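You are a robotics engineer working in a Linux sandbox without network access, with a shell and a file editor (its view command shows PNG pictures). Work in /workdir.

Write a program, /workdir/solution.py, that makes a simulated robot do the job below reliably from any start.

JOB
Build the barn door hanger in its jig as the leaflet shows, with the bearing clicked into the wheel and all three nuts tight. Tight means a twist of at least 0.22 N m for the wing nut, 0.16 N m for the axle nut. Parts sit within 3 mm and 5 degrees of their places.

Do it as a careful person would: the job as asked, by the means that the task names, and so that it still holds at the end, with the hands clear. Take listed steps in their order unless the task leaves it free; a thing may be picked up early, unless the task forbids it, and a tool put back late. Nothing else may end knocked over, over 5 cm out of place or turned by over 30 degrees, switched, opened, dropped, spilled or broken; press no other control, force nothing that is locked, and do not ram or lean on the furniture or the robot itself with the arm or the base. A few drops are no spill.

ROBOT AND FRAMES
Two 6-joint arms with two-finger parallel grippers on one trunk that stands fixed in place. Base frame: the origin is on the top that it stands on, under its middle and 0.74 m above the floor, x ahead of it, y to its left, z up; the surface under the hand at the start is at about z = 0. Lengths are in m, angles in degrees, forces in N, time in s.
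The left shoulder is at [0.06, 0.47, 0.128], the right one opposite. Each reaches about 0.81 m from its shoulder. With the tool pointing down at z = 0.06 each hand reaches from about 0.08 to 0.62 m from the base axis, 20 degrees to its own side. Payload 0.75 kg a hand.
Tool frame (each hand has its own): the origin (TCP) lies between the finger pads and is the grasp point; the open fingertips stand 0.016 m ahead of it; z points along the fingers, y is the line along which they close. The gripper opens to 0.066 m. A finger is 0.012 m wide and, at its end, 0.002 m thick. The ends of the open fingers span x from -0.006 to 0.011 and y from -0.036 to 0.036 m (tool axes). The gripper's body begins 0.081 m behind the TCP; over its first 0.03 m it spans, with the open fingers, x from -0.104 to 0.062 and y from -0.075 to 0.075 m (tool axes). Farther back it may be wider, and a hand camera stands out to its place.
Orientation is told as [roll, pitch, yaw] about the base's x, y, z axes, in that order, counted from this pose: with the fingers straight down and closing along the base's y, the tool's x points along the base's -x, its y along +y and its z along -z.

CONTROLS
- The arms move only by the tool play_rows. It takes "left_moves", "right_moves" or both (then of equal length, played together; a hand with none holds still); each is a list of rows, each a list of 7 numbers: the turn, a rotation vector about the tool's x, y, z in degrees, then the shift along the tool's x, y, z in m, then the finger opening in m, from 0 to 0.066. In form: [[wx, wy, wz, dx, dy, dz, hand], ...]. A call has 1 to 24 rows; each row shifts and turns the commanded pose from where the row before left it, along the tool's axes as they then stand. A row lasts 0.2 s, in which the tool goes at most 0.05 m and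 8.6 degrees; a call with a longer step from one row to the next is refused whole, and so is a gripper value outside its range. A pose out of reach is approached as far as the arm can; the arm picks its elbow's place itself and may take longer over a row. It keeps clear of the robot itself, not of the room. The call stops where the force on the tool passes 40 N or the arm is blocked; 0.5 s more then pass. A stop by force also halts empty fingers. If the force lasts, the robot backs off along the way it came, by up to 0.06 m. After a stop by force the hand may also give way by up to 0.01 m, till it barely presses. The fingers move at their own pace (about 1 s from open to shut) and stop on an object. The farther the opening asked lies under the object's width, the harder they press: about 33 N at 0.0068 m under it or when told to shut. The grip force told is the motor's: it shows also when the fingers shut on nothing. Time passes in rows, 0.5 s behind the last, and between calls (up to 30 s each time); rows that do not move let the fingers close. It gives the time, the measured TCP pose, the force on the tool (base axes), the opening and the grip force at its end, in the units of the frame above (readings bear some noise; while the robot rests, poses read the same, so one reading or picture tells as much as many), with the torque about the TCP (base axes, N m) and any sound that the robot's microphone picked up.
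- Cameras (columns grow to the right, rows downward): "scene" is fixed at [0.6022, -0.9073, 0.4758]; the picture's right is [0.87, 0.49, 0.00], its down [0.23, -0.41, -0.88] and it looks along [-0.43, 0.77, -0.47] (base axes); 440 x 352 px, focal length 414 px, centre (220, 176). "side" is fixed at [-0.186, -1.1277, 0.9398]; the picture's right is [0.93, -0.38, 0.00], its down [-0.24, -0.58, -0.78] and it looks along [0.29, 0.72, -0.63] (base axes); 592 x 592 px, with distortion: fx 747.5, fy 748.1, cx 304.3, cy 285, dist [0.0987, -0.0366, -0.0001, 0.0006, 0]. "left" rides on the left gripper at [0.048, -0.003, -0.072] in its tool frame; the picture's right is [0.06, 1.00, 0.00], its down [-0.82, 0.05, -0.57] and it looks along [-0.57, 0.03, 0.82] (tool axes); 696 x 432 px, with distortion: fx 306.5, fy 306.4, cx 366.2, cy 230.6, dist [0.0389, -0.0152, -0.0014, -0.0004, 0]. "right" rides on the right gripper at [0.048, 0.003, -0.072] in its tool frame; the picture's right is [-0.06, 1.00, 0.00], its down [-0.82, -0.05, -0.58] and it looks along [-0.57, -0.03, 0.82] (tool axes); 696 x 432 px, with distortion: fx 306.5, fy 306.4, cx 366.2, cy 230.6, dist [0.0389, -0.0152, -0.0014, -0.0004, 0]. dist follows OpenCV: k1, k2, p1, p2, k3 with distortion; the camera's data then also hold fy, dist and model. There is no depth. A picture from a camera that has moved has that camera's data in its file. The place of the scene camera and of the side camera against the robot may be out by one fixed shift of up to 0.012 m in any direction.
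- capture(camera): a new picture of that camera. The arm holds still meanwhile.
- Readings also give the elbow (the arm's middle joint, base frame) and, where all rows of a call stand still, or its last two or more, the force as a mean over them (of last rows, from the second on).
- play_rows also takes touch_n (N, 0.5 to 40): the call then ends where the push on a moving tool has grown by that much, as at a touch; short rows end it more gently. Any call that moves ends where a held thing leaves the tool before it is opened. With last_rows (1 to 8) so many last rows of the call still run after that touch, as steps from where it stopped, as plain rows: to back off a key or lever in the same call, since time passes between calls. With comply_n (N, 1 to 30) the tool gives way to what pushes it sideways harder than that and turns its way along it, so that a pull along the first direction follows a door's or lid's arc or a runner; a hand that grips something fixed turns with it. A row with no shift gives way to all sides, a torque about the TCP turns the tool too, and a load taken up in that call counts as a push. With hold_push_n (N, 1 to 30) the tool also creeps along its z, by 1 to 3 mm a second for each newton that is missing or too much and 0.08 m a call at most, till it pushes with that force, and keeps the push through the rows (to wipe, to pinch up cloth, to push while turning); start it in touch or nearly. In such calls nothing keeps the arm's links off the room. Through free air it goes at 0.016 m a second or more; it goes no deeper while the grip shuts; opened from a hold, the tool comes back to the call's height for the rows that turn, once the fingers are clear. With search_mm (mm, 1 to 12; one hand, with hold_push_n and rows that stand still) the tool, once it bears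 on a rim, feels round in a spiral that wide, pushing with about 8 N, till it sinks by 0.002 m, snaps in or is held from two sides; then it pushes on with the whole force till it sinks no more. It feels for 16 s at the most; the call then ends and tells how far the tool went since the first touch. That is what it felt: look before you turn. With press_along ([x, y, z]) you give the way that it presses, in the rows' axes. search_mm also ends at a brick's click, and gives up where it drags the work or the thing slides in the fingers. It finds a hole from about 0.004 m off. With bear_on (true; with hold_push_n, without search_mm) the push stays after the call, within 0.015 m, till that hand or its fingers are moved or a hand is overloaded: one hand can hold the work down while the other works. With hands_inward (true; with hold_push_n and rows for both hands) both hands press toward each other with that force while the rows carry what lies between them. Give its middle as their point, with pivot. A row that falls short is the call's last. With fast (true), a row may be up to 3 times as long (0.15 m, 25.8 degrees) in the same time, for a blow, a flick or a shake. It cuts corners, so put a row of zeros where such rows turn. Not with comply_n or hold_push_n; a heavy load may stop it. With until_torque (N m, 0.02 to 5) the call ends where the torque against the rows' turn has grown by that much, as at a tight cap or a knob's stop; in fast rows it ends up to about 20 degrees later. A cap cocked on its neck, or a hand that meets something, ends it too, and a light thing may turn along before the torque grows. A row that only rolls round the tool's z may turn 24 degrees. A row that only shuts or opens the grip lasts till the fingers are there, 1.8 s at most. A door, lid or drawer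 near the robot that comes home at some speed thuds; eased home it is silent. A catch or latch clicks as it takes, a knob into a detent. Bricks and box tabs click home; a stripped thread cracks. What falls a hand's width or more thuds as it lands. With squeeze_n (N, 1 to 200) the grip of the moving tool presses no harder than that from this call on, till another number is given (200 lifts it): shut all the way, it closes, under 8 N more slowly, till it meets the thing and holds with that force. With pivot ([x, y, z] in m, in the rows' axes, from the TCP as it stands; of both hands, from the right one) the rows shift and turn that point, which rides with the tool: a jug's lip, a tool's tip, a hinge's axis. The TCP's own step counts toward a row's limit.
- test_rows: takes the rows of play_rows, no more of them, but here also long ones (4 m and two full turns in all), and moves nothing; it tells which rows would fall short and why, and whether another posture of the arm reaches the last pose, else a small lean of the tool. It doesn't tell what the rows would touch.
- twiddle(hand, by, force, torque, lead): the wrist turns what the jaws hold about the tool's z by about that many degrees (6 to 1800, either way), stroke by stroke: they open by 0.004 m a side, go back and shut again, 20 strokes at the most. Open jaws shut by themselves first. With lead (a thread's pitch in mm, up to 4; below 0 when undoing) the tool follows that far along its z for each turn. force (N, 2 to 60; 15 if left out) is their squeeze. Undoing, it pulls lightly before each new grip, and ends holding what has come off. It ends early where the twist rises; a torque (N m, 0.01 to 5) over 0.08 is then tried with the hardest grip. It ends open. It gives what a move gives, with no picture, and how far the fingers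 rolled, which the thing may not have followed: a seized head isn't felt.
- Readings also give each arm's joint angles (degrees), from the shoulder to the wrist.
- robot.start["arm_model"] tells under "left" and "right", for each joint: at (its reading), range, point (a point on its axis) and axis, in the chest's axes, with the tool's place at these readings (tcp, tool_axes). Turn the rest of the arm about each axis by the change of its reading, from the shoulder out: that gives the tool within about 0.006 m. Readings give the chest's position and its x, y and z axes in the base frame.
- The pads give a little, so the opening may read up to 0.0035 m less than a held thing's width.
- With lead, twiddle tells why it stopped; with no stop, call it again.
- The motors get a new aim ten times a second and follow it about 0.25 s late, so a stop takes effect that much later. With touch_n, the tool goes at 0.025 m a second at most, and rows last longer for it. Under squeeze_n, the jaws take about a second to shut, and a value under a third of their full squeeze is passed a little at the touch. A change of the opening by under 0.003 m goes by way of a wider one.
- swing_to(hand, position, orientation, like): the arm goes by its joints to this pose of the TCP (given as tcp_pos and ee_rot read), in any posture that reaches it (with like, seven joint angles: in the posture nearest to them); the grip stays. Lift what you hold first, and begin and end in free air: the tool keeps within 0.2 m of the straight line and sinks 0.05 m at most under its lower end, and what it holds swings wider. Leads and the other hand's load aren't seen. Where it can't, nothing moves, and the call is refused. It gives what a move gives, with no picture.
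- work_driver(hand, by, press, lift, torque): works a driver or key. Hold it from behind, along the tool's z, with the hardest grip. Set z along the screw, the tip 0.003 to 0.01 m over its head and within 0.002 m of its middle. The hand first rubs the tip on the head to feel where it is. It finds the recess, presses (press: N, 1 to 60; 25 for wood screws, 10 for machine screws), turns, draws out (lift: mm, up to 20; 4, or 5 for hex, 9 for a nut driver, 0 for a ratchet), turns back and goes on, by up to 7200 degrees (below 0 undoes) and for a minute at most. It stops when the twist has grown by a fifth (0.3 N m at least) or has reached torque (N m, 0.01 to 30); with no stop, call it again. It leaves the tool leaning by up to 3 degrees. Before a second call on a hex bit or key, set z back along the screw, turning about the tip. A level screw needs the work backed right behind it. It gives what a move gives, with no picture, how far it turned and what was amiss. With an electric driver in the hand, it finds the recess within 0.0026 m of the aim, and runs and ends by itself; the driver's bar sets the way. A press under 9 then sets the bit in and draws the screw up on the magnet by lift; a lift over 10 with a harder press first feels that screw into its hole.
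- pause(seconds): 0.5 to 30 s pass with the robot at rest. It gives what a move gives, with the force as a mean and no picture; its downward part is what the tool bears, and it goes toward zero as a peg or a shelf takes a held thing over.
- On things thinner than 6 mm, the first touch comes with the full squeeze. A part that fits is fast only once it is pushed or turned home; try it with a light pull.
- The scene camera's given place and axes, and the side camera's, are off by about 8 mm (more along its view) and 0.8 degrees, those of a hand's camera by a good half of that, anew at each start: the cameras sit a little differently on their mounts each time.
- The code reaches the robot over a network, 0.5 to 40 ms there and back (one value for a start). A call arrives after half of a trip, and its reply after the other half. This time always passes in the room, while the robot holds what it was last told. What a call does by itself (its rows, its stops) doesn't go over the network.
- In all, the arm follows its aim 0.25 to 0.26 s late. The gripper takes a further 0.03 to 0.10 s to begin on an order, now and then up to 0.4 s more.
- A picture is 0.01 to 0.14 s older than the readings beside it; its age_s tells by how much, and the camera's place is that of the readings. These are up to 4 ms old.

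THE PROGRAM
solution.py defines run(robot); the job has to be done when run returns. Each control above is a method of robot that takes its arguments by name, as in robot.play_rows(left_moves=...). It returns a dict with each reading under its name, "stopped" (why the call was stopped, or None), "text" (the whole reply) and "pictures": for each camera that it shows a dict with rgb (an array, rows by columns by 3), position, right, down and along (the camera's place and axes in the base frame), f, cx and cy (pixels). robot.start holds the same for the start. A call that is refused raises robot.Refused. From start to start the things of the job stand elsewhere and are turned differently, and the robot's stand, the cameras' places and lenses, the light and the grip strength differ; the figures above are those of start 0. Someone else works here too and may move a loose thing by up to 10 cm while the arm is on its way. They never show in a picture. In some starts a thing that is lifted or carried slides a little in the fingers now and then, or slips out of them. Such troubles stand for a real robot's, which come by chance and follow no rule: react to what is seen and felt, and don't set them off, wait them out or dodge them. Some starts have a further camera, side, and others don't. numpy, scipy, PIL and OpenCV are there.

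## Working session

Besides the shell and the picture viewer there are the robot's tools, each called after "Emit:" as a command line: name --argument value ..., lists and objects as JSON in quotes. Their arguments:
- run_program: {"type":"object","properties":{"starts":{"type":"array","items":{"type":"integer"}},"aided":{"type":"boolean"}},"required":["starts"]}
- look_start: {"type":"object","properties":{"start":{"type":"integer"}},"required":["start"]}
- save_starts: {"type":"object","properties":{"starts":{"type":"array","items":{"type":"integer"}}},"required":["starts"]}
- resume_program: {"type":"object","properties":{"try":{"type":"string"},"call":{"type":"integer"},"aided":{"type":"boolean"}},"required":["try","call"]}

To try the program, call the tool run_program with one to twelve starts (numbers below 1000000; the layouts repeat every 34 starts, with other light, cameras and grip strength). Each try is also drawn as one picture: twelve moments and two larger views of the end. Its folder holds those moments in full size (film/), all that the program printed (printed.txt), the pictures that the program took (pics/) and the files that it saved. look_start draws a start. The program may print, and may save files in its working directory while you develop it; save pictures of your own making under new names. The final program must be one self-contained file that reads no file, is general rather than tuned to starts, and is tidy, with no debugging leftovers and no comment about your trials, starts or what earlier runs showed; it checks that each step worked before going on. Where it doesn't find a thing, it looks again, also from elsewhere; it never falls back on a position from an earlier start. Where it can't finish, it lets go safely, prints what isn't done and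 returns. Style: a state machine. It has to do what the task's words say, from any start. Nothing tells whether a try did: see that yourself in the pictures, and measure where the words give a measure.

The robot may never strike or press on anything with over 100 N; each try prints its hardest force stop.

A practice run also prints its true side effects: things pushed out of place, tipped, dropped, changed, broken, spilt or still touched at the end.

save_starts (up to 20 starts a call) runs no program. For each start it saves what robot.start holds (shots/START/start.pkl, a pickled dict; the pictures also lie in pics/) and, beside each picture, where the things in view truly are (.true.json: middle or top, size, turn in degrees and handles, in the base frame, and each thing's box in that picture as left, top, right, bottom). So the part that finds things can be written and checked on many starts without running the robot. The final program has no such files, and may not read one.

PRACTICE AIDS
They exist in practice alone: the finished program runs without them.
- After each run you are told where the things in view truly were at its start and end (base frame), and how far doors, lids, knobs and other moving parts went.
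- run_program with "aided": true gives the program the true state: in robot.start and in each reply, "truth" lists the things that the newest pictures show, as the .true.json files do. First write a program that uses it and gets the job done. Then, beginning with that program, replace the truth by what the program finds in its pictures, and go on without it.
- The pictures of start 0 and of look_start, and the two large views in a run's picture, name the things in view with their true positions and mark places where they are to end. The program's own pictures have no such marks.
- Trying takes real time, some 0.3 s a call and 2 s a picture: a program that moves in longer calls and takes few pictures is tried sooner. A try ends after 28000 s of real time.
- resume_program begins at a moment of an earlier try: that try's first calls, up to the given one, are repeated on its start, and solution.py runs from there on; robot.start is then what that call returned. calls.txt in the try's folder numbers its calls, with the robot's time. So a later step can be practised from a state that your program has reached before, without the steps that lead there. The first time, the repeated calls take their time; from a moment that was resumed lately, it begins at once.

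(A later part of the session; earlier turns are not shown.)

```bash
cd /workdir && cat src/50_arm* src/60_room*
```

```text
# -------------------------------------------------------------------- arms

class Trouble(Exception):
    """A step did not go as planned."""


OPEN = 0.066


class Arm:
    """One arm with its camera. Poses are true ones: the readings with the joints' errors taken out."""

    ERROR_DOUBT = np.r_[np.array([1.5, 1, 1, 3, 2, 2, 0.4, 0.4]) * DEG, 1.5 * MM]

    def __init__(self, robot, side):
        self.robot, self.side = robot, side
        self.inward = 1 if side == "right" else -1
        self.shoulder = np.array(robot.start["arm_model"][side]["point"][1]) + robot.start["chest position"]
        self.errors = np.zeros(9)
        self.mount = None
        self.grip = OPEN
        self.slack = np.zeros(6)
        self.heard = ""
        self.bench = None
        self.read(robot.start)
        self.command = self.command_for(self.joints)

    def read(self, reply):
        self.reply = {key: value for key, value in reply.items() if key != "pictures"}
        turn = Rotation.from_euler("xyz", self.reading("ee_rot"), degrees=True).as_matrix()
        self.told = make_pose(self.reading("tcp_pos"), turn) @ FINGERS_DOWN
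        self.joints = inverse(self.shoulder, self.told)

    def reading(self, name):
        return np.array(self.reply[f"{self.side}_{name}"], float)

    @property
    def opening(self):
        return float(self.reading("opening"))

    @property
    def push(self):
        return self.reading("contact_force")[2]

    @property
    def pose(self):
        return self.true_pose(self.joints, self.errors)

    @staticmethod
    def joint_errors(joints, errors):
        """Fixed offsets of the six joints, and the sag of shoulder and elbow."""
        forearm = np.sin(joints[1] + joints[2])
        return errors[:6] + [0, errors[6] * (0.7 * np.sin(joints[1] + 0.2) + 0.5 * forearm), errors[7] * forearm, 0, 0, 0]

    def true_pose(self, joints, errors):
        return shift(z=errors[8]) @ forward(self.shoulder, joints + self.joint_errors(joints, errors))

    def joints_for(self, pose):
        joints = inverse(self.shoulder, shift(z=-self.errors[8]) @ pose)
        return joints - self.joint_errors(joints - self.errors[:6], self.errors)

    def stretch(self, pose):
        """Distance of the wrist from the shoulder."""
        return norm(pose[:3, 3] - pose[:3, 2] * HAND - self.shoulder)

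    def heading(self, pose):
        offset = pose[:2, 3] - self.shoulder[:2]
        return np.arctan2(offset[1], offset[0])

    def polar(self, pose):
        """A tool pose as heading and radius about the shoulder, height, roll, and lean about two axes."""
        local = spin(-self.heading(pose)) @ shift(*-self.shoulder[:2]) @ pose @ FINGERS_DOWN
        lean = np.cross([0, 0, 1], local[:3, 2]) / np.sinc(lean_of(local) / np.pi)
        roll = -yaw_of(from_step([0, 0, 0, *-lean]) @ local)
        return np.array([self.heading(pose), local[0, 3], local[2, 3], roll, *lean[:2]])

    def from_polar(self, heading, radius, z, roll=0.0, lean_x=0.0, lean_y=0.0):
        return (shift(*self.shoulder[:2]) @ spin(heading) @ from_step([radius, 0, z, lean_x, lean_y, 0])
                @ spin(-roll) @ FINGERS_DOWN)

    def reach(self, joints):
        return norm(forward(self.shoulder, joints)[:2, 3] - self.shoulder[:2])

    def command_for(self, joints):
        """The commanded pose under which the arm's weight brings it to rest at these joint readings."""
        droop = np.array([0, 2.7 * self.reach(joints), 0.5 * np.sin(joints[1] + joints[2]), 0, 0.1, 0]) * DEG
        return forward(self.shoulder, joints - droop)

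    def friction_band(self, joints):
        """How far each joint's command must lead before the joint moves."""
        return np.array([0.2, 0.05 + 1.25 * self.reach(joints), 0.4, 0.15, 0.08, 0.15]) * DEG

    def rows(self, poses):
        rows = []
        for before, after in zip(poses, poses[1:]):
            step = to_step(inv(before) @ after)
            if norm(step[:3]) > 0.049 or norm(step[3:]) > 8.5 * DEG:
                rows += self.rows([before, before @ from_step(step / 2), after])
            else:
                rows.append([*(step[3:] / DEG), *step[:3], self.grip])
        return rows

    def allows(self, poses):
        """Asks the robot whether the arm gets through these poses without meeting the robot itself."""
        some = [poses[i] for i in np.unique(np.linspace(0, len(poses) - 1, 22).round().astype(int))]
        aims = [self.command] + [self.command_for(self.joints_for(pose)) for pose in some]
        steps = [to_step(inv(before) @ after) for before, after in zip(aims, aims[1:])]
        rows = np.array([[*(step[3:] / DEG), *step[:3], self.grip] for step in steps]).tolist()
        return "every row is in reach" in self.robot.test_rows(**{f"{self.side}_moves": rows})["text"]

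    def play(self, rows, **options):
        """Plays rows; returns why they were stopped, if they were."""
        for first in range(0, len(rows), 24):
            some = np.array(rows[first:first + 24], float)
            self.read(self.robot.play_rows(**{f"{self.side}_moves": some.tolist()}, **options))
            self.heard += str(self.reply.get("heard") or "")
            for row in some:
                self.command = self.command @ from_step([*row[3:6], *row[:3] * DEG])
            if self.reply["stopped"] or "hold_push_n" in options or "out of reach" in self.reply["text"]:
                self.command, self.slack = self.command_for(self.joints), np.zeros(6)
                return self.reply["stopped"]
        return None

    def play_through(self, rows, **options):
        stopped = self.play(rows, **options)
        if stopped:
            raise Trouble(stopped)

    def shift_row(self, change=(0, 0, 0)):
        """A row that shifts the command by a vector given in the base's axes."""
        return [0, 0, 0, *(self.pose[:3, :3].T @ change), self.grip]

    def follow(self, poses, pace=0.04):
        """Moves through poses, each joint's aim leading by its friction. Short moves keep any further lead."""
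        way = [self.joints] + [self.joints_for(pose) for pose in poses]
        further = wrap(inverse(self.shoulder, self.command)
                       - inverse(self.shoulder, self.command_for(self.joints + self.slack))) * (len(poses) < 5)
        aims, lead = [self.command], self.slack
        for before, after in zip(way, way[1:]):
            lead = np.where(abs(after - before) > 0.04 * DEG, np.sign(after - before) * self.friction_band(after), lead)
            step = to_step(inv(forward(self.shoulder, before)) @ forward(self.shoulder, after))
            turn = max(norm(step[3:]), abs(after - before).max() / 2)
            count = int(max(norm(step[:3]) / pace, turn / (7.8 * DEG))) + 1
            aims += [self.command_for(joints + lead + further) for joints in np.linspace(before, after, count + 1)[1:]]
        self.play_through(self.rows(aims))
        band, last = self.friction_band(self.joints), self.joints - way[-2]
        rest = np.clip(lead + way[-1] - self.joints, -band, band)
        self.slack = np.where(abs(last) > 0.15 * DEG, np.sign(last) * band, rest)

    def move(self, pose, pace=0.03):
        """Moves the tool in a straight line."""
        start = self.pose
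        step = to_step(inv(start) @ pose)
        count = int(max(norm(step[:3]) / 0.03, norm(step[3:]) / (15 * DEG))) + 1
        self.follow([start @ from_step(step * k / count) for k in range(1, count + 1)], pace)

    def rise(self, height, pace=0.02):
        if height > 1 * MM:
            self.move(shift(z=height) @ self.pose, pace)

    def nudge(self, change):
        """Shifts the tool a little without turning its command, allowing for the slack of each joint."""
        start, band = self.joints, self.friction_band(self.joints)
        slope = np.array([to_step(inv(self.told) @ forward(self.shoulder, start + d))
                          for d in np.eye(6) * 1e-6]).T / 1e-6
        per_shift = inv(slope)[:, :3]
        wanted = self.pose[:3, :3].T @ change
        aim = wanted.copy()
        for _ in range(40):
            lead = self.slack + per_shift @ aim
            aim += 0.5 * (wanted - slope[:3] @ (lead - np.clip(lead, -band, band)))
        aim = wanted + np.clip(aim - wanted, -14 * MM, 14 * MM)
        self.play_through([[0, 0, 0, *aim, self.grip]])
        self.slack = np.clip(self.slack + per_shift @ aim - (self.joints - start), -band, band)

    def settle(self, place, within=1.3 * MM):
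        """Nudges the tool through free air till it is that near to a place along each of its own axes."""
        for _ in range(5):
            miss = carry(inv(self.pose), place)
            if (abs(miss) < within).all():
                return
            self.nudge(self.pose[:3, :3] @ np.clip(0.7 * miss * (abs(miss) > within / 2), -4 * MM, 4 * MM))

    def relax(self):
        """Takes the lead off the joints, so that the tool does not creep on."""
        relaxed = forward(self.shoulder, inverse(self.shoulder, self.command) - self.slack)
        self.play_through(self.rows([self.command, relaxed]))
        self.slack = np.zeros(6)

    def sink(self, place, stride=8 * MM, gently=0.0, load=5, steer=2 * MM):
        """Goes on down to a place in ever smaller steps, steering sideways; False if something bears it first."""
        free = self.push
        for count in range(40):
            miss = place - self.pose[:3, 3]
            if miss[2] > -0.6 * MM:
                return True
            drop = np.clip(-0.5 * (miss[2] + gently), 1.2 * MM, stride)
            self.nudge(np.r_[np.clip(0.75 * miss[:2], -steer, steer), -drop])
            if count < 2 and (place - self.pose[:3, 3] - miss)[2] > 0.75 * drop:
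                free = max(free, self.push)
            if self.push > max(free, 3) + load:
                return False
        return False

    def ease(self, distance=2.5 * MM):
        """Takes the push off by raising the command; the joints' friction keeps the tool where it is."""
        self.play_through([self.shift_row([0, 0, distance])])

        self.grip = float(np.clip(opening, 0, OPEN))
        self.play([self.shift_row()] * 2)

    def holds(self, width):
        return self.grip == 0 and -4 * MM < self.opening - width < 2 * MM

    def look(self):
        """A picture of this hand's camera, taken at rest, with the fingers masked."""
        self.play([self.shift_row()])
        picture = self.robot.capture(camera=self.side)["pictures"][self.side]
        view = View(picture, self.pose @ self.mount)
        view.arm, view.joints = self, self.joints
        hide_fingers(view, self.pose, self.opening)
        return view

    def correct(self, view):
        """Gives an earlier picture the camera pose that the newest calibration makes of it."""
        view.pose = self.true_pose(view.joints, self.errors) @ self.mount


class Calibration:
    """Finds the jig's pose and both arms' joint errors from all sightings of the jig."""

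    def __init__(self, arms, jig):
        self.arms, self.jig, self.sightings = arms, jig, []

    def add(self, view, found):
        """Notes a fit of the jig in a picture."""
        noise = np.diag(doubt(0.5, 0.5, 0.12, 0.12)**2)
        spread = inv(found.information + np.diag(doubt(100, 100, 30, 30)**-2)) + noise
        if not self.sightings:
            self.jig = levelled(found.pose, 0)
        seen = view.arm.mount @ inv(view.pose) @ found.pose
        self.sightings.append((view.arm, view.joints, seen, np.linalg.cholesky(inv(spread)).T))

    def solve(self):
        def unpack(values):
            errors = {arm: values[3 + 9 * i:12 + 9 * i] for i, arm in enumerate(self.arms)}
            return shift(*values[:2]) @ spin(values[2]), errors

        def misses(values):
            jig, errors = unpack(values)
            return np.array([scale @ to_step(inv(arm.true_pose(joints, errors[arm]) @ seen) @ jig)
                             for arm, joints, seen, scale in self.sightings])

        values = np.concatenate([self.jig[:2, 3], [yaw_of(self.jig)]] + [arm.errors for arm in self.arms])
        prior = np.r_[0, 0, 0, np.tile(Arm.ERROR_DOUBT**-2, len(self.arms))]
        error = misses(values)
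        slope = np.array([(misses(values + d) - error).ravel() for d in np.eye(len(values)) * 1e-6]).T / 1e-6
        for tolerance in (1e6, 100, 10, 4, 4):
            weight = np.repeat(1 / (1 + (error**2).mean(1) / tolerance), 6)
            values = values - np.linalg.solve(slope.T @ (slope * weight[:, None]) + np.diag(prior),
                                              slope.T @ (weight * error.ravel()) + prior * values)
            error = misses(values)
        self.jig, errors = unpack(values)
        for arm in self.arms:
            arm.errors = errors[arm]
        return np.sqrt((error**2).mean(1))
# ------------------------------------------------- the room and ways in it

POLE = np.array([[0.005, 0, 0.03], [-0.17, 0, 0.5]])
FINGER_BALLS = np.array([[0, 0, -0.04, 0.03], [0, 0.035, 0, 0.02], [0, -0.035, 0, 0.02]])
HAND_BALLS = np.array([[0, 0.04, -0.1, 0.037], [0, -0.04, -0.1, 0.037], [0.03, 0, -0.095, 0.033],
                       [-0.093, 0, -0.12, 0.035], [0, 0, -0.17, 0.04], [0, 0, -0.22, 0.04]])
NO_LOAD = np.zeros((0, 4))
KNUCKLES = np.array([[0, 0.019, -0.038], [0, -0.019, -0.038]])
LONGEST_STRETCH = 0.596
TALL = 0.28                 # nothing on the bench stands higher
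HOVER = 40 * MM
RELAY_COST = 4
MAP_HALF, MAP_STEP = 0.9, 0.01


class Room:
    """What is known of the bench: the jig, the loose parts, and where something tall may stand."""

    def __init__(self, arms):
        self.arms = arms
        self.jig = None
        self.parts = []
        self.phantoms = []      # where a close look has found no such part
        self.misses = []        # grasps that have failed
        self.mounted = []       # the steps that are done
        self.bare = self.open = None

    def chart(self, views):
        """Maps the distance to anything that is not bare bench, and to any large patch of that."""
        def distances(blocked):
            outside, inside = (cv2.distanceTransform(np.uint8(mask), cv2.DIST_L2, 5) for mask in (~blocked, blocked))
            return (outside - inside) * MAP_STEP

        covered = ~np.any([bare_bench(view, MAP_HALF, MAP_STEP) for view in views], 0)
        x, y = np.meshgrid(span(MAP_HALF, MAP_STEP), span(MAP_HALF, MAP_STEP))
        cells = np.stack([x, y, 0 * x], -1)
        known = (gap_to_box(self.jig, JIG_HALF, cells) < 0.03) | (norm(cells, axis=-1) < 0.1)
        for arm in self.arms:
            known |= norm((cells - arm.shoulder)[..., :2], axis=-1) < 0.14
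        strange = cv2.medianBlur(np.uint8(covered), 5) | covered
        patches = cv2.morphologyEx(strange & ~known, cv2.MORPH_OPEN, cv2.getStructuringElement(cv2.MORPH_ELLIPSE, (9, 9)))
        self.bare = distances(covered)
        self.open = distances(cv2.dilate(patches, np.ones((5, 5))) & strange > 0)

    @staticmethod
    def read_map(chart, points):
        return lookup(chart, (points[:, :2] + MAP_HALF) / MAP_STEP)

    def risk(self, pose, load=NO_LOAD):
        """How near a hand at this pose and its load come to the pole, the arms' feet, tall things and the bench."""
        balls = np.vstack([HAND_BALLS, FINGER_BALLS, load])
        centres, radii, knuckles = carry(pose, balls[:, :3]), balls[:, 3], carry(pose, KNUCKLES)
        pole = gap_to_rod(*POLE, centres) - np.interp(centres[:, 2], [0.06, 0.14], [0.05, 0.028]) - radii
        tall = np.maximum(self.read_map(self.open, centres), centres[:, 2] - TALL) - radii
        low = centres[:, 2] - radii - 0.05 * (gap_to_box(self.jig, JIG_HALF, centres) < 0.02)
        gaps = [pole - 0.03, np.maximum(tall, -0.05) / 2, low[:len(HAND_BALLS)] - 0.035]
        for arm in self.arms:
            gaps.append(gap_to_rod(arm.shoulder * [1, 1, 0], arm.shoulder, centres) - 0.06 - radii)
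            gaps.append(2.5 * (norm((knuckles - arm.shoulder)[:, :2], axis=1) + 0.41 * knuckles[:, 2] - 0.171))
        return np.square(np.minimum(np.concatenate(gaps), 0) / 0.015).sum()

    def gaps(self, points, skip=None):
        """Level distance of points from the jig and the loose parts."""
        boxes = [(self.jig, BOARD), (self.jig, (JIG_HALF[0], 12 * MM))]
        boxes += [(self.jig @ shift(step.x), STILE_HALF) for step in self.mounted[:1]]
        boxes += [(part.pose, BLOCK_HALF if part.kind is WASHER else part.kind.half)
                  for part in self.parts if part is not skip]
        return np.min([gap_to_box(pose, half, points) for pose, half in boxes], 0)

    def let_downs(self, part):
        """How often a close look has found no such part at its place."""
        return sum(other.kind is part.kind and apart(other.pose, part.pose) < 15 * MM for other in self.phantoms)

    def under_stile(self, part):
        """Whether the mounted stile would overhang a part or leave the fingers no room beside it."""
        points = carry(part.pose, part.kind.solid())
        return part.kind is not STILE and gap_to_box(self.jig @ shift(STEPS[0].x), STILE_HALF, points).min() < 15 * MM

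    def surface(self, point):
        """Height of what a loose part would lie on."""
        layers = [(self.jig, BOARD, 12 * MM), (self.jig, FRAME, STRAP_TOP)]
        layers += [(self.jig @ shift(step.x), STILE_HALF, step.seat + STILE.height) for step in self.mounted[:1]]
        return max([0] + [z for pose, half, z in layers if gap_to_box(pose, half, point) < 0])

    def resting_place(self, view, point, kind):
        """Pose of a part whose face is seen in line with a point."""
        for z in (STRAP_TOP + STILE.height, STRAP_TOP, 12 * MM, RIDGE_TOP if kind is WASHER else 0):
            place = view.behind(point, z + kind.face)
            if self.surface(place) > z - 0.5 * MM:
                break
        return shift(*place[:2], z)

    def headroom(self, point, radius):
        """The height at which a thing of that radius passes over all that lies round a point."""
        gap = gap_to_box(self.jig, (0.115, 0), point) - radius
        return np.interp(gap, [0.04, 0.09], [80 * MM, 42 * MM])

    def route(self, arm, goal, load=NO_LOAD, hang=FINGERTIP, radius=0.05):
        """The safest poses that lead round the shoulder to a goal, for a tool with something hanging under it."""
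        start, end = arm.polar(arm.pose), arm.polar(goal)
        ways = [self.way(arm, [start, end], hang, radius)]
        for swerve, via in ((0, 0.36), (0, 0.27), (0.25, 0.6), (-0.25, 0.6), (0.45, 0.6), (-0.45, 0.6)):
            corners = [np.r_[corner[0] + swerve, np.clip(corner[1], 0.22, via), corner[2:]] for corner in (start, end)]
            ways.append(self.way(arm, [start, *corners, end], hang, radius))
        return min(ways, key=lambda way: max(self.risk(pose, load) for pose in way) + 0.01 * len(way)) + [goal]

    def way(self, arm, corners, hang, radius):
        scales = np.array([0.08, 0.038, 0.038, 7.5 * DEG, 6 * DEG, 6 * DEG])
        legs = [np.linspace(a, b, int((abs(b - a) / scales).max()) + 1, endpoint=False)
                for a, b in zip(corners, corners[1:])]
        poses = []
        for polar in np.vstack(legs + [corners[-1]]):
            polar[2] = max(polar[2], hang + self.headroom(arm.from_polar(*polar)[:3, 3], radius))
            while arm.stretch(arm.from_polar(*polar)) > LONGEST_STRETCH:
                polar[1] -= 2 * MM
            poses.append(arm.from_polar(*polar))
        return poses


@dataclass
class Option:
    """A tool pose for some purpose, and how awkward it is."""
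    cost: float
    arm: Arm
    pose: np.ndarray
    stroke: float = 0.0         # how far the wrist may roll from it
    outlook: np.ndarray = None  # a pose beside it from which to look
    hold: np.ndarray = None     # the pose in the tool's frame that a toppled nut is taken to have


def ranked(options):
    return sorted(options, key=lambda option: option.cost)


def awkwardness(room, arm, pose, load=NO_LOAD):
    """Infinite beyond the arm's reach; else it grows near obstacles, at full stretch and with the wrist's roll."""
    joints, stretch = arm.joints_for(pose), arm.stretch(pose)
    if stretch > LONGEST_STRETCH or (joints < JOINT_LOW).any() or (joints > JOINT_HIGH).any():
        return np.inf
    return room.risk(pose, load) + (max(stretch - 0.57, 0) / 0.026)**2 + 0.08 * abs(joints[5])


def viewpoints(room, arm, target, distance, yaw):
    """Tool poses from which the hand's camera sees a point, as near to a distance and yaw as can be."""
    sight = np.array([-np.sin(17 * DEG), 0, np.cos(17 * DEG)])
    heading = arm.heading(make_pose(target))
    options = []
    for lean, turn, farther in product(np.arange(5) * 12 * DEG, span(180 * DEG, 30 * DEG), (0, 0.05, 0.12, 0.2)):
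        pose = (make_pose(target) @ spin(heading) @ pitch(-lean) @ spin(yaw + turn - heading) @ FINGERS_DOWN
                @ make_pose(-arm.mount[:3, 3] - (distance + farther) * sight))
        if pose[2, 3] > 0.095:
            options.append(Option(awkwardness(room, arm, pose) + lean + abs(turn) + 6 * farther, arm, pose))
    return ranked(option for option in options if option.cost < 12)


def grasp_pose(part, turn, lean):
    """The tool round a part, turned against it and leaning about the line along which the fingers close."""
    kind = part.kind
    return (part.pose @ shift(z=kind.tip + 3 * MM * abs(np.sin(lean))) @ spin(turn) @ FINGERS_DOWN @ pitch(lean)
            @ shift(-kind.ahead, 0, -FINGERTIP))


def opening_round(width):
    return min(OPEN, width + 13 * MM)


def crowding(room, pose, width, part=None):
    """The cost of how near fingers that are open round a width come to other things."""
    reach = opening_round(width) / 2
    fingers = lattice([-5 * MM, 11 * MM], [-reach - 7 * MM, -reach, reach, reach + 7 * MM], [FINGERTIP])
    return np.interp(room.gaps(carry(pose, fingers), part).min() / MM, [-20, -3, 0, 8], [14, 6, 2, 0])


def grasps(room, arm, part):
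    """Tool poses round a loose part. A wing nut that lies close by something can be taken from tip to tip."""
    kind = part.kind
    turns = np.arange(0, TURN, {STILE: np.pi, WING_NUT: np.pi / 2}.get(kind, 15 * DEG))

    def option(turn, lean):
        pose = grasp_pose(part, turn, lean)
        cost = max(awkwardness(room, arm, pose), awkwardness(room, arm, pose @ shift(z=-HOVER)))
        if cost == np.inf:
            return Option(cost, arm, pose)
        cost += crowding(room, pose, kind.girth(inv(pose) @ part.pose), part)
        askew = 3 * abs(wrap(turn, np.pi)) if part.pose[2, 3] == RIDGE_TOP else 0
        failed = sum(apart(pose, miss.pose) < 15 * MM and abs(wrap(yaw_of(pose) - yaw_of(miss.pose), np.pi)) < 10 * DEG
                     for miss in room.misses if miss.arm is arm)
        return Option(cost + askew + 2.5 * failed + (8 if kind is STILE else 5) * abs(lean), arm, pose)

    return ranked(best for lean in span(40 * DEG, 10 * DEG)
                  for best in ranked(option(turn, lean) for turn in turns)[:4 if kind is WING_NUT else 2]
                  if best.cost < np.inf)


def tip_grasps(room, nut):
    """Tool poses round a toppled wing nut. They lean toward its top, and the opposite lean will stand it up."""
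    options = []
    for arm, (turn, most, back), share in product(room.arms, ((0, 35, -53), (180, -50, 38)), np.linspace(0, 1, 6)):
        lean = share * most * DEG
        pose = nut @ spin(turn * DEG) @ FINGERS_DOWN @ pitch(lean) @ shift((7 * lean - 3.6) * MM, 0, -FINGERTIP)
        upright = shift(z=WING_TIPS) @ spin(90 * DEG) @ FINGERS_DOWN @ pitch(back * DEG) @ shift(-3.6 * MM, 0, -12 * MM)
        cost = awkwardness(room, arm, shift(z=20 * MM) @ pose) + crowding(room, pose, 2 * WING_NUT.radius)
        options.append(Option(cost + 8 * abs(most * DEG - lean), arm, pose, hold=inv(upright)))
    return ranked(option for option in options if option.cost < 20)


def outlook(room, arm, tool, kind, hold):
    """From a tool pose that has the held part on its studs, one from which the camera sees past the part."""
    rim = kind.width / 2 + 20 * MM * lean_of(hold)
    asides = [(-rim - 7 * MM, 0, 0), (-rim - 2 * MM, 0, 0.5)]
    if kind is STILE:
        along = carry(hold, [STILE_HOLES[0], 0, 0])[0] - 20 * MM
        asides = [(along, -60 * MM, 0), (along, 60 * MM, 0.1), (0, -60 * MM, 0.5), (0, 60 * MM, 0.6)]
    options = []
    for x, y, cost in asides:
        pose = shift(*tool[:2, :2] @ [x, y], 20 * MM) @ tool
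        options.append(Option(cost + awkwardness(room, arm, pose, kind.balls(hold)), arm, pose))
    return ranked(options)[0]


def mounts(room, arm, step, hold):
    """Tool poses that bring a held part over its studs; for a nut, each is the outset of a stroke."""
    place = room.jig @ shift(step.x, 0, step.top)
    if step.lead and (lean_of(hold) > 4 * DEG or step.kind.girth(hold) > step.kind.width):
        return []
    if step.kind is STILE:
        poses = [place @ inv(hold)]
    else:
        straight = arm.polar(place @ inv(hold))[3]
        poses = [place @ spin(straight - roll) @ inv(hold) for roll in span(160 * DEG, 10 * DEG)]
    costs = [awkwardness(room, arm, shift(z=12 * MM) @ pose) for pose in poses]
    strokes = {WING_NUT: [22], AXLE_NUT: [30, 24, 18, 12, 6]}.get(step.kind, [0])
    options = []
    for i, pose in enumerate(poses):
        if costs[i] < np.inf:
            look = outlook(room, arm, pose, step.kind, hold)
            options += [Option(max(look.cost, *costs[i:i + count + 1]) + 0.04 * (strokes[0] - count), arm, pose,
                               count * 10 * DEG, look.pose) for count in strokes if i + count < len(poses)]
    return ranked(option for option in options if option.cost < 12)


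def picks(room, step, part):
    """Grasps of a part, each with the cost of mounting it or else of setting it down on the way."""
    options = []
    for arm in room.arms:
        for grasp in grasps(room, arm, part)[:10]:
            onward = mounts(room, arm, step, inv(grasp.pose) @ part.pose)
            options.append(Option(grasp.cost + min([RELAY_COST] + [o.cost for o in onward[:1]]), arm, grasp.pose))
    return ranked(options)


def relays(room, arm, step, hold):
    """Tool poses that set a held part down on bare bench where it can be taken up well for its step."""
    kind, held = step.kind, arm.pose @ hold
    place = room.jig @ shift(step.x)
    taker = min(room.arms, key=lambda one: one.stretch(place @ FINGERS_DOWN))
    outline = lattice(span(kind.half[0], kind.half[0] / 4), span(kind.half[1], kind.half[1]), [0])
    options = []
    for x, y in lattice(span(0.6, 0.03), span(0.6, 0.03)):
        radius = norm([x, y] - taker.shoulder[:2])
        if not 0.2 < radius < 0.555 or norm([x, y] - arm.shoulder[:2]) > 0.7:
            continue
        for yaw in np.arange(12) * 30 * DEG:
            spot = shift(x, y) @ spin(yaw)
            points = carry(spot, outline)
            gap = min(room.gaps(points).min(), room.read_map(room.bare, points).min() + 0.01)
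            if gap > 0.02 and (kind is STILE or gap_to_box(room.jig @ shift(STEPS[0].x), STILE_HALF, points).min() > 0.04):
                taking = min(awkwardness(room, taker, grasp_pose(Part(kind, spot), turn, 0)) for turn in (0, np.pi))
                cost = (awkwardness(room, arm, shift(z=HOVER) @ spot @ inv(hold), kind.balls(hold)) + taking
                        + 0.03 / gap + 2 * apart(spot, held))
                options.append(Option(cost, arm, spot @ inv(hold)))
    best = ranked(option for option in options if option.cost < np.inf)[:12]
    for option in best:
        option.cost += min([20] + [pick.cost for pick in picks(room, step, Part(kind, option.pose @ hold))])
    return ranked(best)
```

```bash
cd /workdir && sed -n 1,300p src/70_job.py
```

```text
# ----------------------------------------------------------------- the job

class State(Enum):
    SURVEY = auto()         # photograph the whole bench
    CALIBRATE = auto()      # find the jig and the arms' errors
    TAKE_STOCK = auto()     # find the loose parts in the survey
    CHOOSE = auto()         # choose a part, an arm and a grasp
    APPROACH = auto()       # look at the part from close by
    SEARCH = auto()         # look round for a part that is not where it was
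    GRASP = auto()
    PICK_TOPPLED = auto()   # take up a wing nut that lies on its side
    RELAY = auto()          # set the part down where it can be taken up better
    AIM = auto()            # measure the stud and the held part
    INSERT = auto()
    SCREW = auto()
    TIGHTEN = auto()
    RELEASE = auto()
    CHECK = auto()          # see whether the part has reached its seat
    CLICK = auto()          # press the bearing home
    REGRIP = auto()         # take hold of a part that is on its stud
    RECOVER = auto()
    FINISH = auto()
    DONE = auto()


class Hopeless(Exception):
    """The job cannot be finished."""


class Job:
    """The state machine. Each state is a method of its name that returns the next state."""

    VISITS = {State.SURVEY: 4, State.APPROACH: 16, State.PICK_TOPPLED: 8, State.AIM: 10, State.CLICK: 4,
              State.REGRIP: 4, State.RECOVER: 12}

    def __init__(self, robot):
        self.robot = robot
        self.arms = [Arm(robot, side) for side in ("left", "right")]
        self.room = Room(self.arms)
        self.calibration = None
        self.views = []
        self.done = self.room.mounted
        self.visits = Counter()
        self.step = STEPS[0]    # the step whose part is being handled
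        self.part = None        # the loose part in question
        self.plan = None        # the option being carried out
        self.hold = None        # the held part's pose in the tool's frame
        self.place = None       # where the part sits on top of its studs
        self.on_stud = False    # whether the hand is down at a stud
        self.turns, self.tight = 0.0, False
        self.lost_at = None     # where to look for a missing part
        self.toppled = None     # where a wing nut lies on its side
        for arm in self.arms:
            picture = robot.start["pictures"][arm.side]
            arm.mount, _ = fit_mount(picture, inv(arm.told) @ camera_pose(picture), arm.opening)

    @property
    def to_do(self):
        return STEPS[len(self.done):]

    def run(self, state=State.SURVEY):
        while state is not State.DONE:
            try:
                self.visits[state] += 1
                if self.visits[state] > self.VISITS.get(state, np.inf):
                    raise Hopeless(f"too many tries to {state.name.lower()}")
                state = getattr(self, state.name.lower())()
            except (Trouble, self.robot.Refused) as trouble:
                print(f"{state.name.lower()}: {trouble}")
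                state = State.RECOVER
            except Hopeless as reason:
                print(f"giving up at the {self.step.name}: {reason}")
                state = State.FINISH

    # Moving about

    def park(self, arm):
        polar = arm.polar(arm.pose)
        rest = arm.from_polar(-10 * DEG * arm.inward, 0.27, 0.32, np.clip(polar[3], -90 * DEG, 90 * DEG))
        if norm(rest[:3, 3] - arm.pose[:3, 3]) > 0.06:
            arm.follow(self.room.route(arm, rest))

    def use(self, arm):
        """Gets the other arm out of this one's way."""
        if arm is not self.arm:
            self.park(self.arm)
            self.arm = arm

    def route(self, arm, goal):
        if self.hold is None:
            return self.room.route(arm, goal)
        kind = self.step.kind
        return self.room.route(arm, goal, kind.balls(self.hold), arm.pose[2, 3] - self.underside(), kind.radius)

    def first_allowed(self, options, poses_of=lambda option: [option.pose]):
        """The best option whose poses, and the way to them, are free of the robot itself."""
        for option in options[:12]:
            self.use(option.arm)
            first, *rest = poses_of(option)
            if option.arm.allows(self.route(option.arm, first) + rest):
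                return option
        return None

    def travel(self, arm, goal):
        self.use(arm)
        arm.follow(self.route(arm, goal), 0.045 if self.hold is None else 0.03)
        if norm(arm.pose[:3, 3] - goal[:3, 3]) > 25 * MM:
            raise Trouble("the arm fell short of its goal")

    def look_at(self, target, distance, yaw, arms):
        """A picture of a point by whichever of the arms sees it best; None if none does."""
        option = self.first_allowed(ranked(option for arm in arms
                                           for option in viewpoints(self.room, arm, target, distance, yaw(arm))))
        if option is None:
            return None
        option.arm.grip = OPEN
        self.travel(option.arm, option.pose)
        return self.arm.look()

    # Getting to know the bench

    def survey(self):
        def station(arm, heading):
            return arm.from_polar(heading * arm.inward, 0.29, 0.32, -90 * DEG * arm.inward, -15 * DEG * arm.inward)

        headings = (np.arange(9) * 18 - 10 + 6 * (self.visits[State.SURVEY] % 3 - 1)) * DEG
        for arm in self.arms:
            arm.grip = 0.0
            arm.follow([station(arm, arm.heading(arm.pose) * arm.inward), station(arm, headings[0])], 0.045)
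        self.views = []
        for arm in self.arms:
            views = []
            for heading in headings[::-1]:
                arm.follow([station(arm, heading)], 0.045)
                views.append(arm.look())
            arm.bench = bench_colour(views)
            self.views += views
        return State.TAKE_STOCK if self.calibration else State.CALIBRATE

    def calibrate(self):
        view, self.room.jig = find_jig(self.views)
        self.room.chart(self.views)
        calibration = Calibration(self.arms, self.room.jig)
        for arm in sorted(self.arms, key=lambda one: one is not view.arm):
            for distance, share, turn in ((0.26, 0, 90), (0.26, 0.5, -90), (0.18, 1, 0), (0.17, 1, 90)):
                jig = calibration.jig
                end = min((STUDS[0].x, STUDS[2].x), key=lambda x: arm.stretch(jig @ shift(x) @ FINGERS_DOWN))
                along = arm.heading(jig) + wrap(yaw_of(jig) - arm.heading(jig), np.pi)
                view = self.look_at(carry(jig, [share * end, 0, STRAP_TOP]), distance,
                                    lambda one: along + turn * DEG * one.inward, [arm])
                if view is not None:
                    self.sight_jig(calibration, view)
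        if len(calibration.sightings) < 3:
            return State.SURVEY
        for view in self.views:
            view.arm.correct(view)
            if view.shows(view.project(carry(calibration.jig, JIG_EDGES[:, :3]))).mean() > 0.5:
                self.sight_jig(calibration, view)
        self.calibration = calibration
        return State.TAKE_STOCK

    def sight_jig(self, calibration, view):
        found = fit_jig(view, align_jig(view, calibration.jig, 70 * MM, 8 * DEG)[1])
        if not calibration.sightings:
            found = fit_jig(view, right_way_round(view, found.pose))
        if found.support > 0.4:
            calibration.add(view, found)
            calibration.solve()
            self.room.jig = calibration.jig

    def take_stock(self):
        for view in self.views:
            view.arm.correct(view)
        self.room.chart(self.views)
        wanted = [step.kind for step in self.to_do]
        self.room.parts = find_parts(self.views, self.room, wanted)
        if WING_NUT in wanted and self.visits[State.CHOOSE]:
            self.toppled = find_toppled(self.views, self.room)
        return State.CHOOSE

    # Fetching a part

    def choose(self):
        if not self.to_do:
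            return State.FINISH
        if self.toppled is not None and self.to_do[0].kind is WING_NUT:
            self.step = self.to_do[0]
            return State.PICK_TOPPLED
        in_the_way = [part for part in self.room.parts if not self.done and self.room.under_stile(part)][:1]
        self.step = next(step for step in self.to_do if not in_the_way or step.kind is in_the_way[0].kind)
        choices = [(self.first_allowed(picks(self.room, self.step, part),
                                       lambda option: [option.pose @ shift(z=-HOVER), option.pose]), part)
                   for part in in_the_way or self.room.parts if part.kind is self.step.kind]
        choices = [(option, part) for option, part in choices if option]
        if not choices:
            self.park(self.arm)
            return State.SURVEY
        self.plan, self.part = min(choices, key=lambda choice: choice[0].cost)
        return State.APPROACH

    def approach(self):
        arm, part = self.plan.arm, self.part
        arm.grip = OPEN
        self.travel(arm, self.plan.pose @ shift(z=-HOVER))
        pose = find_close(arm.look(), part)
        if pose is None:
            self.room.parts.remove(part)
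            self.room.phantoms.append(part)
            self.room.misses.append(self.plan)
            self.lost_at = part.pose[:3, 3]
            return State.SEARCH
        grasp = pose @ inv(part.pose) @ self.plan.pose
        part.pose = pose
        if (apart(grasp, self.plan.pose) > 12 * MM or abs(yaw_of(inv(grasp) @ self.plan.pose)) > 12 * DEG
                or not arm.allows([grasp])):
            return State.CHOOSE
        self.plan.pose = grasp
        return State.GRASP

    def search(self):
        wanted = [step.kind for step in self.to_do]
        for turn in (0, 90 * DEG, -90 * DEG):
            view = self.look_at(self.lost_at * [1, 1, 0], 0.34, lambda arm: arm.heading(make_pose(self.lost_at)) + turn,
                                self.arms)
            found = find_parts([view], self.room, wanted) if view else []
            new = [part for part in found if part.kind is self.step.kind
                   and all(apart(part.pose, known.pose) > 15 * MM for known in self.room.parts)]
            self.room.parts += new
            if view and self.step.kind is WING_NUT:
                self.toppled = find_toppled([view], self.room)
            if new or self.toppled is not None:
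                break
        return State.CHOOSE

    def grasp(self):
        arm, part, kind = self.arm, self.part, self.part.kind
        self.room.misses.append(self.plan)
        self.take(part.pose, kind.height - kind.tip + 10 * MM)
        self.room.misses.pop()
        self.room.parts.remove(part)
        arm.move(arm.pose @ shift(z=-HOVER), 0.02)
        self.measure_hold()
        return self.onward()

    def pick_toppled(self):
        self.lost_at = self.toppled[:3, 3]
        view = self.look_at(self.lost_at, 0.15, lambda arm: arm.heading(self.toppled), self.arms)
        self.toppled = find_toppled([view], self.room) if view else None
        if self.toppled is None:
            return State.SEARCH
        self.plan = self.first_allowed(tip_grasps(self.room, self.toppled),
                                       lambda option: [shift(z=HOVER) @ option.pose, option.pose])
        if self.plan is None:
            raise Hopeless("it has toppled where no hand gets at it")
        self.travel(self.arm, shift(z=HOVER) @ self.plan.pose)
        self.take(self.plan.pose @ self.plan.hold, 25 * MM)
        self.toppled = None
        self.arm.rise(HOVER)
        return State.RELAY

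    def take(self, pose, height):
        """Comes down from a height to the planned grasp, and takes hold of the part that has this pose."""
        arm, kind = self.arm, self.step.kind
        above = shift(z=height) @ self.plan.pose
        arm.grip = opening_round(kind.girth(inv(self.plan.pose) @ pose))
        arm.move(above)
        arm.settle(above[:3, 3])
        if not arm.sink(self.plan.pose[:3, 3]):
            arm.ease()
        if norm(arm.pose[:3, 3] - self.plan.pose[:3, 3]) > 5 * MM:
            raise Trouble(f"the fingers did not get down round the {kind.name}")
        self.close_on(pose)

    def onward(self):
        return State.AIM if self.step is self.to_do[0] else State.RELAY

    def close_on(self, pose):
        """Shuts the fingers on the part; a little higher if they meet what it lies on."""
        arm, kind, opening = self.arm, self.step.kind, self.arm.grip
        width = kind.girth(inv(arm.pose) @ pose)
        arm.set_grip(0)
        for _ in range(3):
            if arm.opening > width + 2 * MM:
                arm.set_grip(opening)
                arm.nudge([0, 0, 1.2 * MM])
                arm.set_grip(0)
        if not arm.holds(width):
            raise Trouble(f"the fingers closed to {arm.opening / MM:.0f} mm, not on the {kind.name}")
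        self.hold = inv(arm.pose) @ pose
        self.hold[1, 3] = 0

    def holding(self):
        return self.hold is not None and self.arm.holds(self.step.kind.girth(self.hold))

    def measure_hold(self):
        """Finds how the part lies between the fingers; returns the picture with the part masked."""
        arm, kind = self.arm, self.step.kind
        view = arm.look()
        if not self.holding():
```

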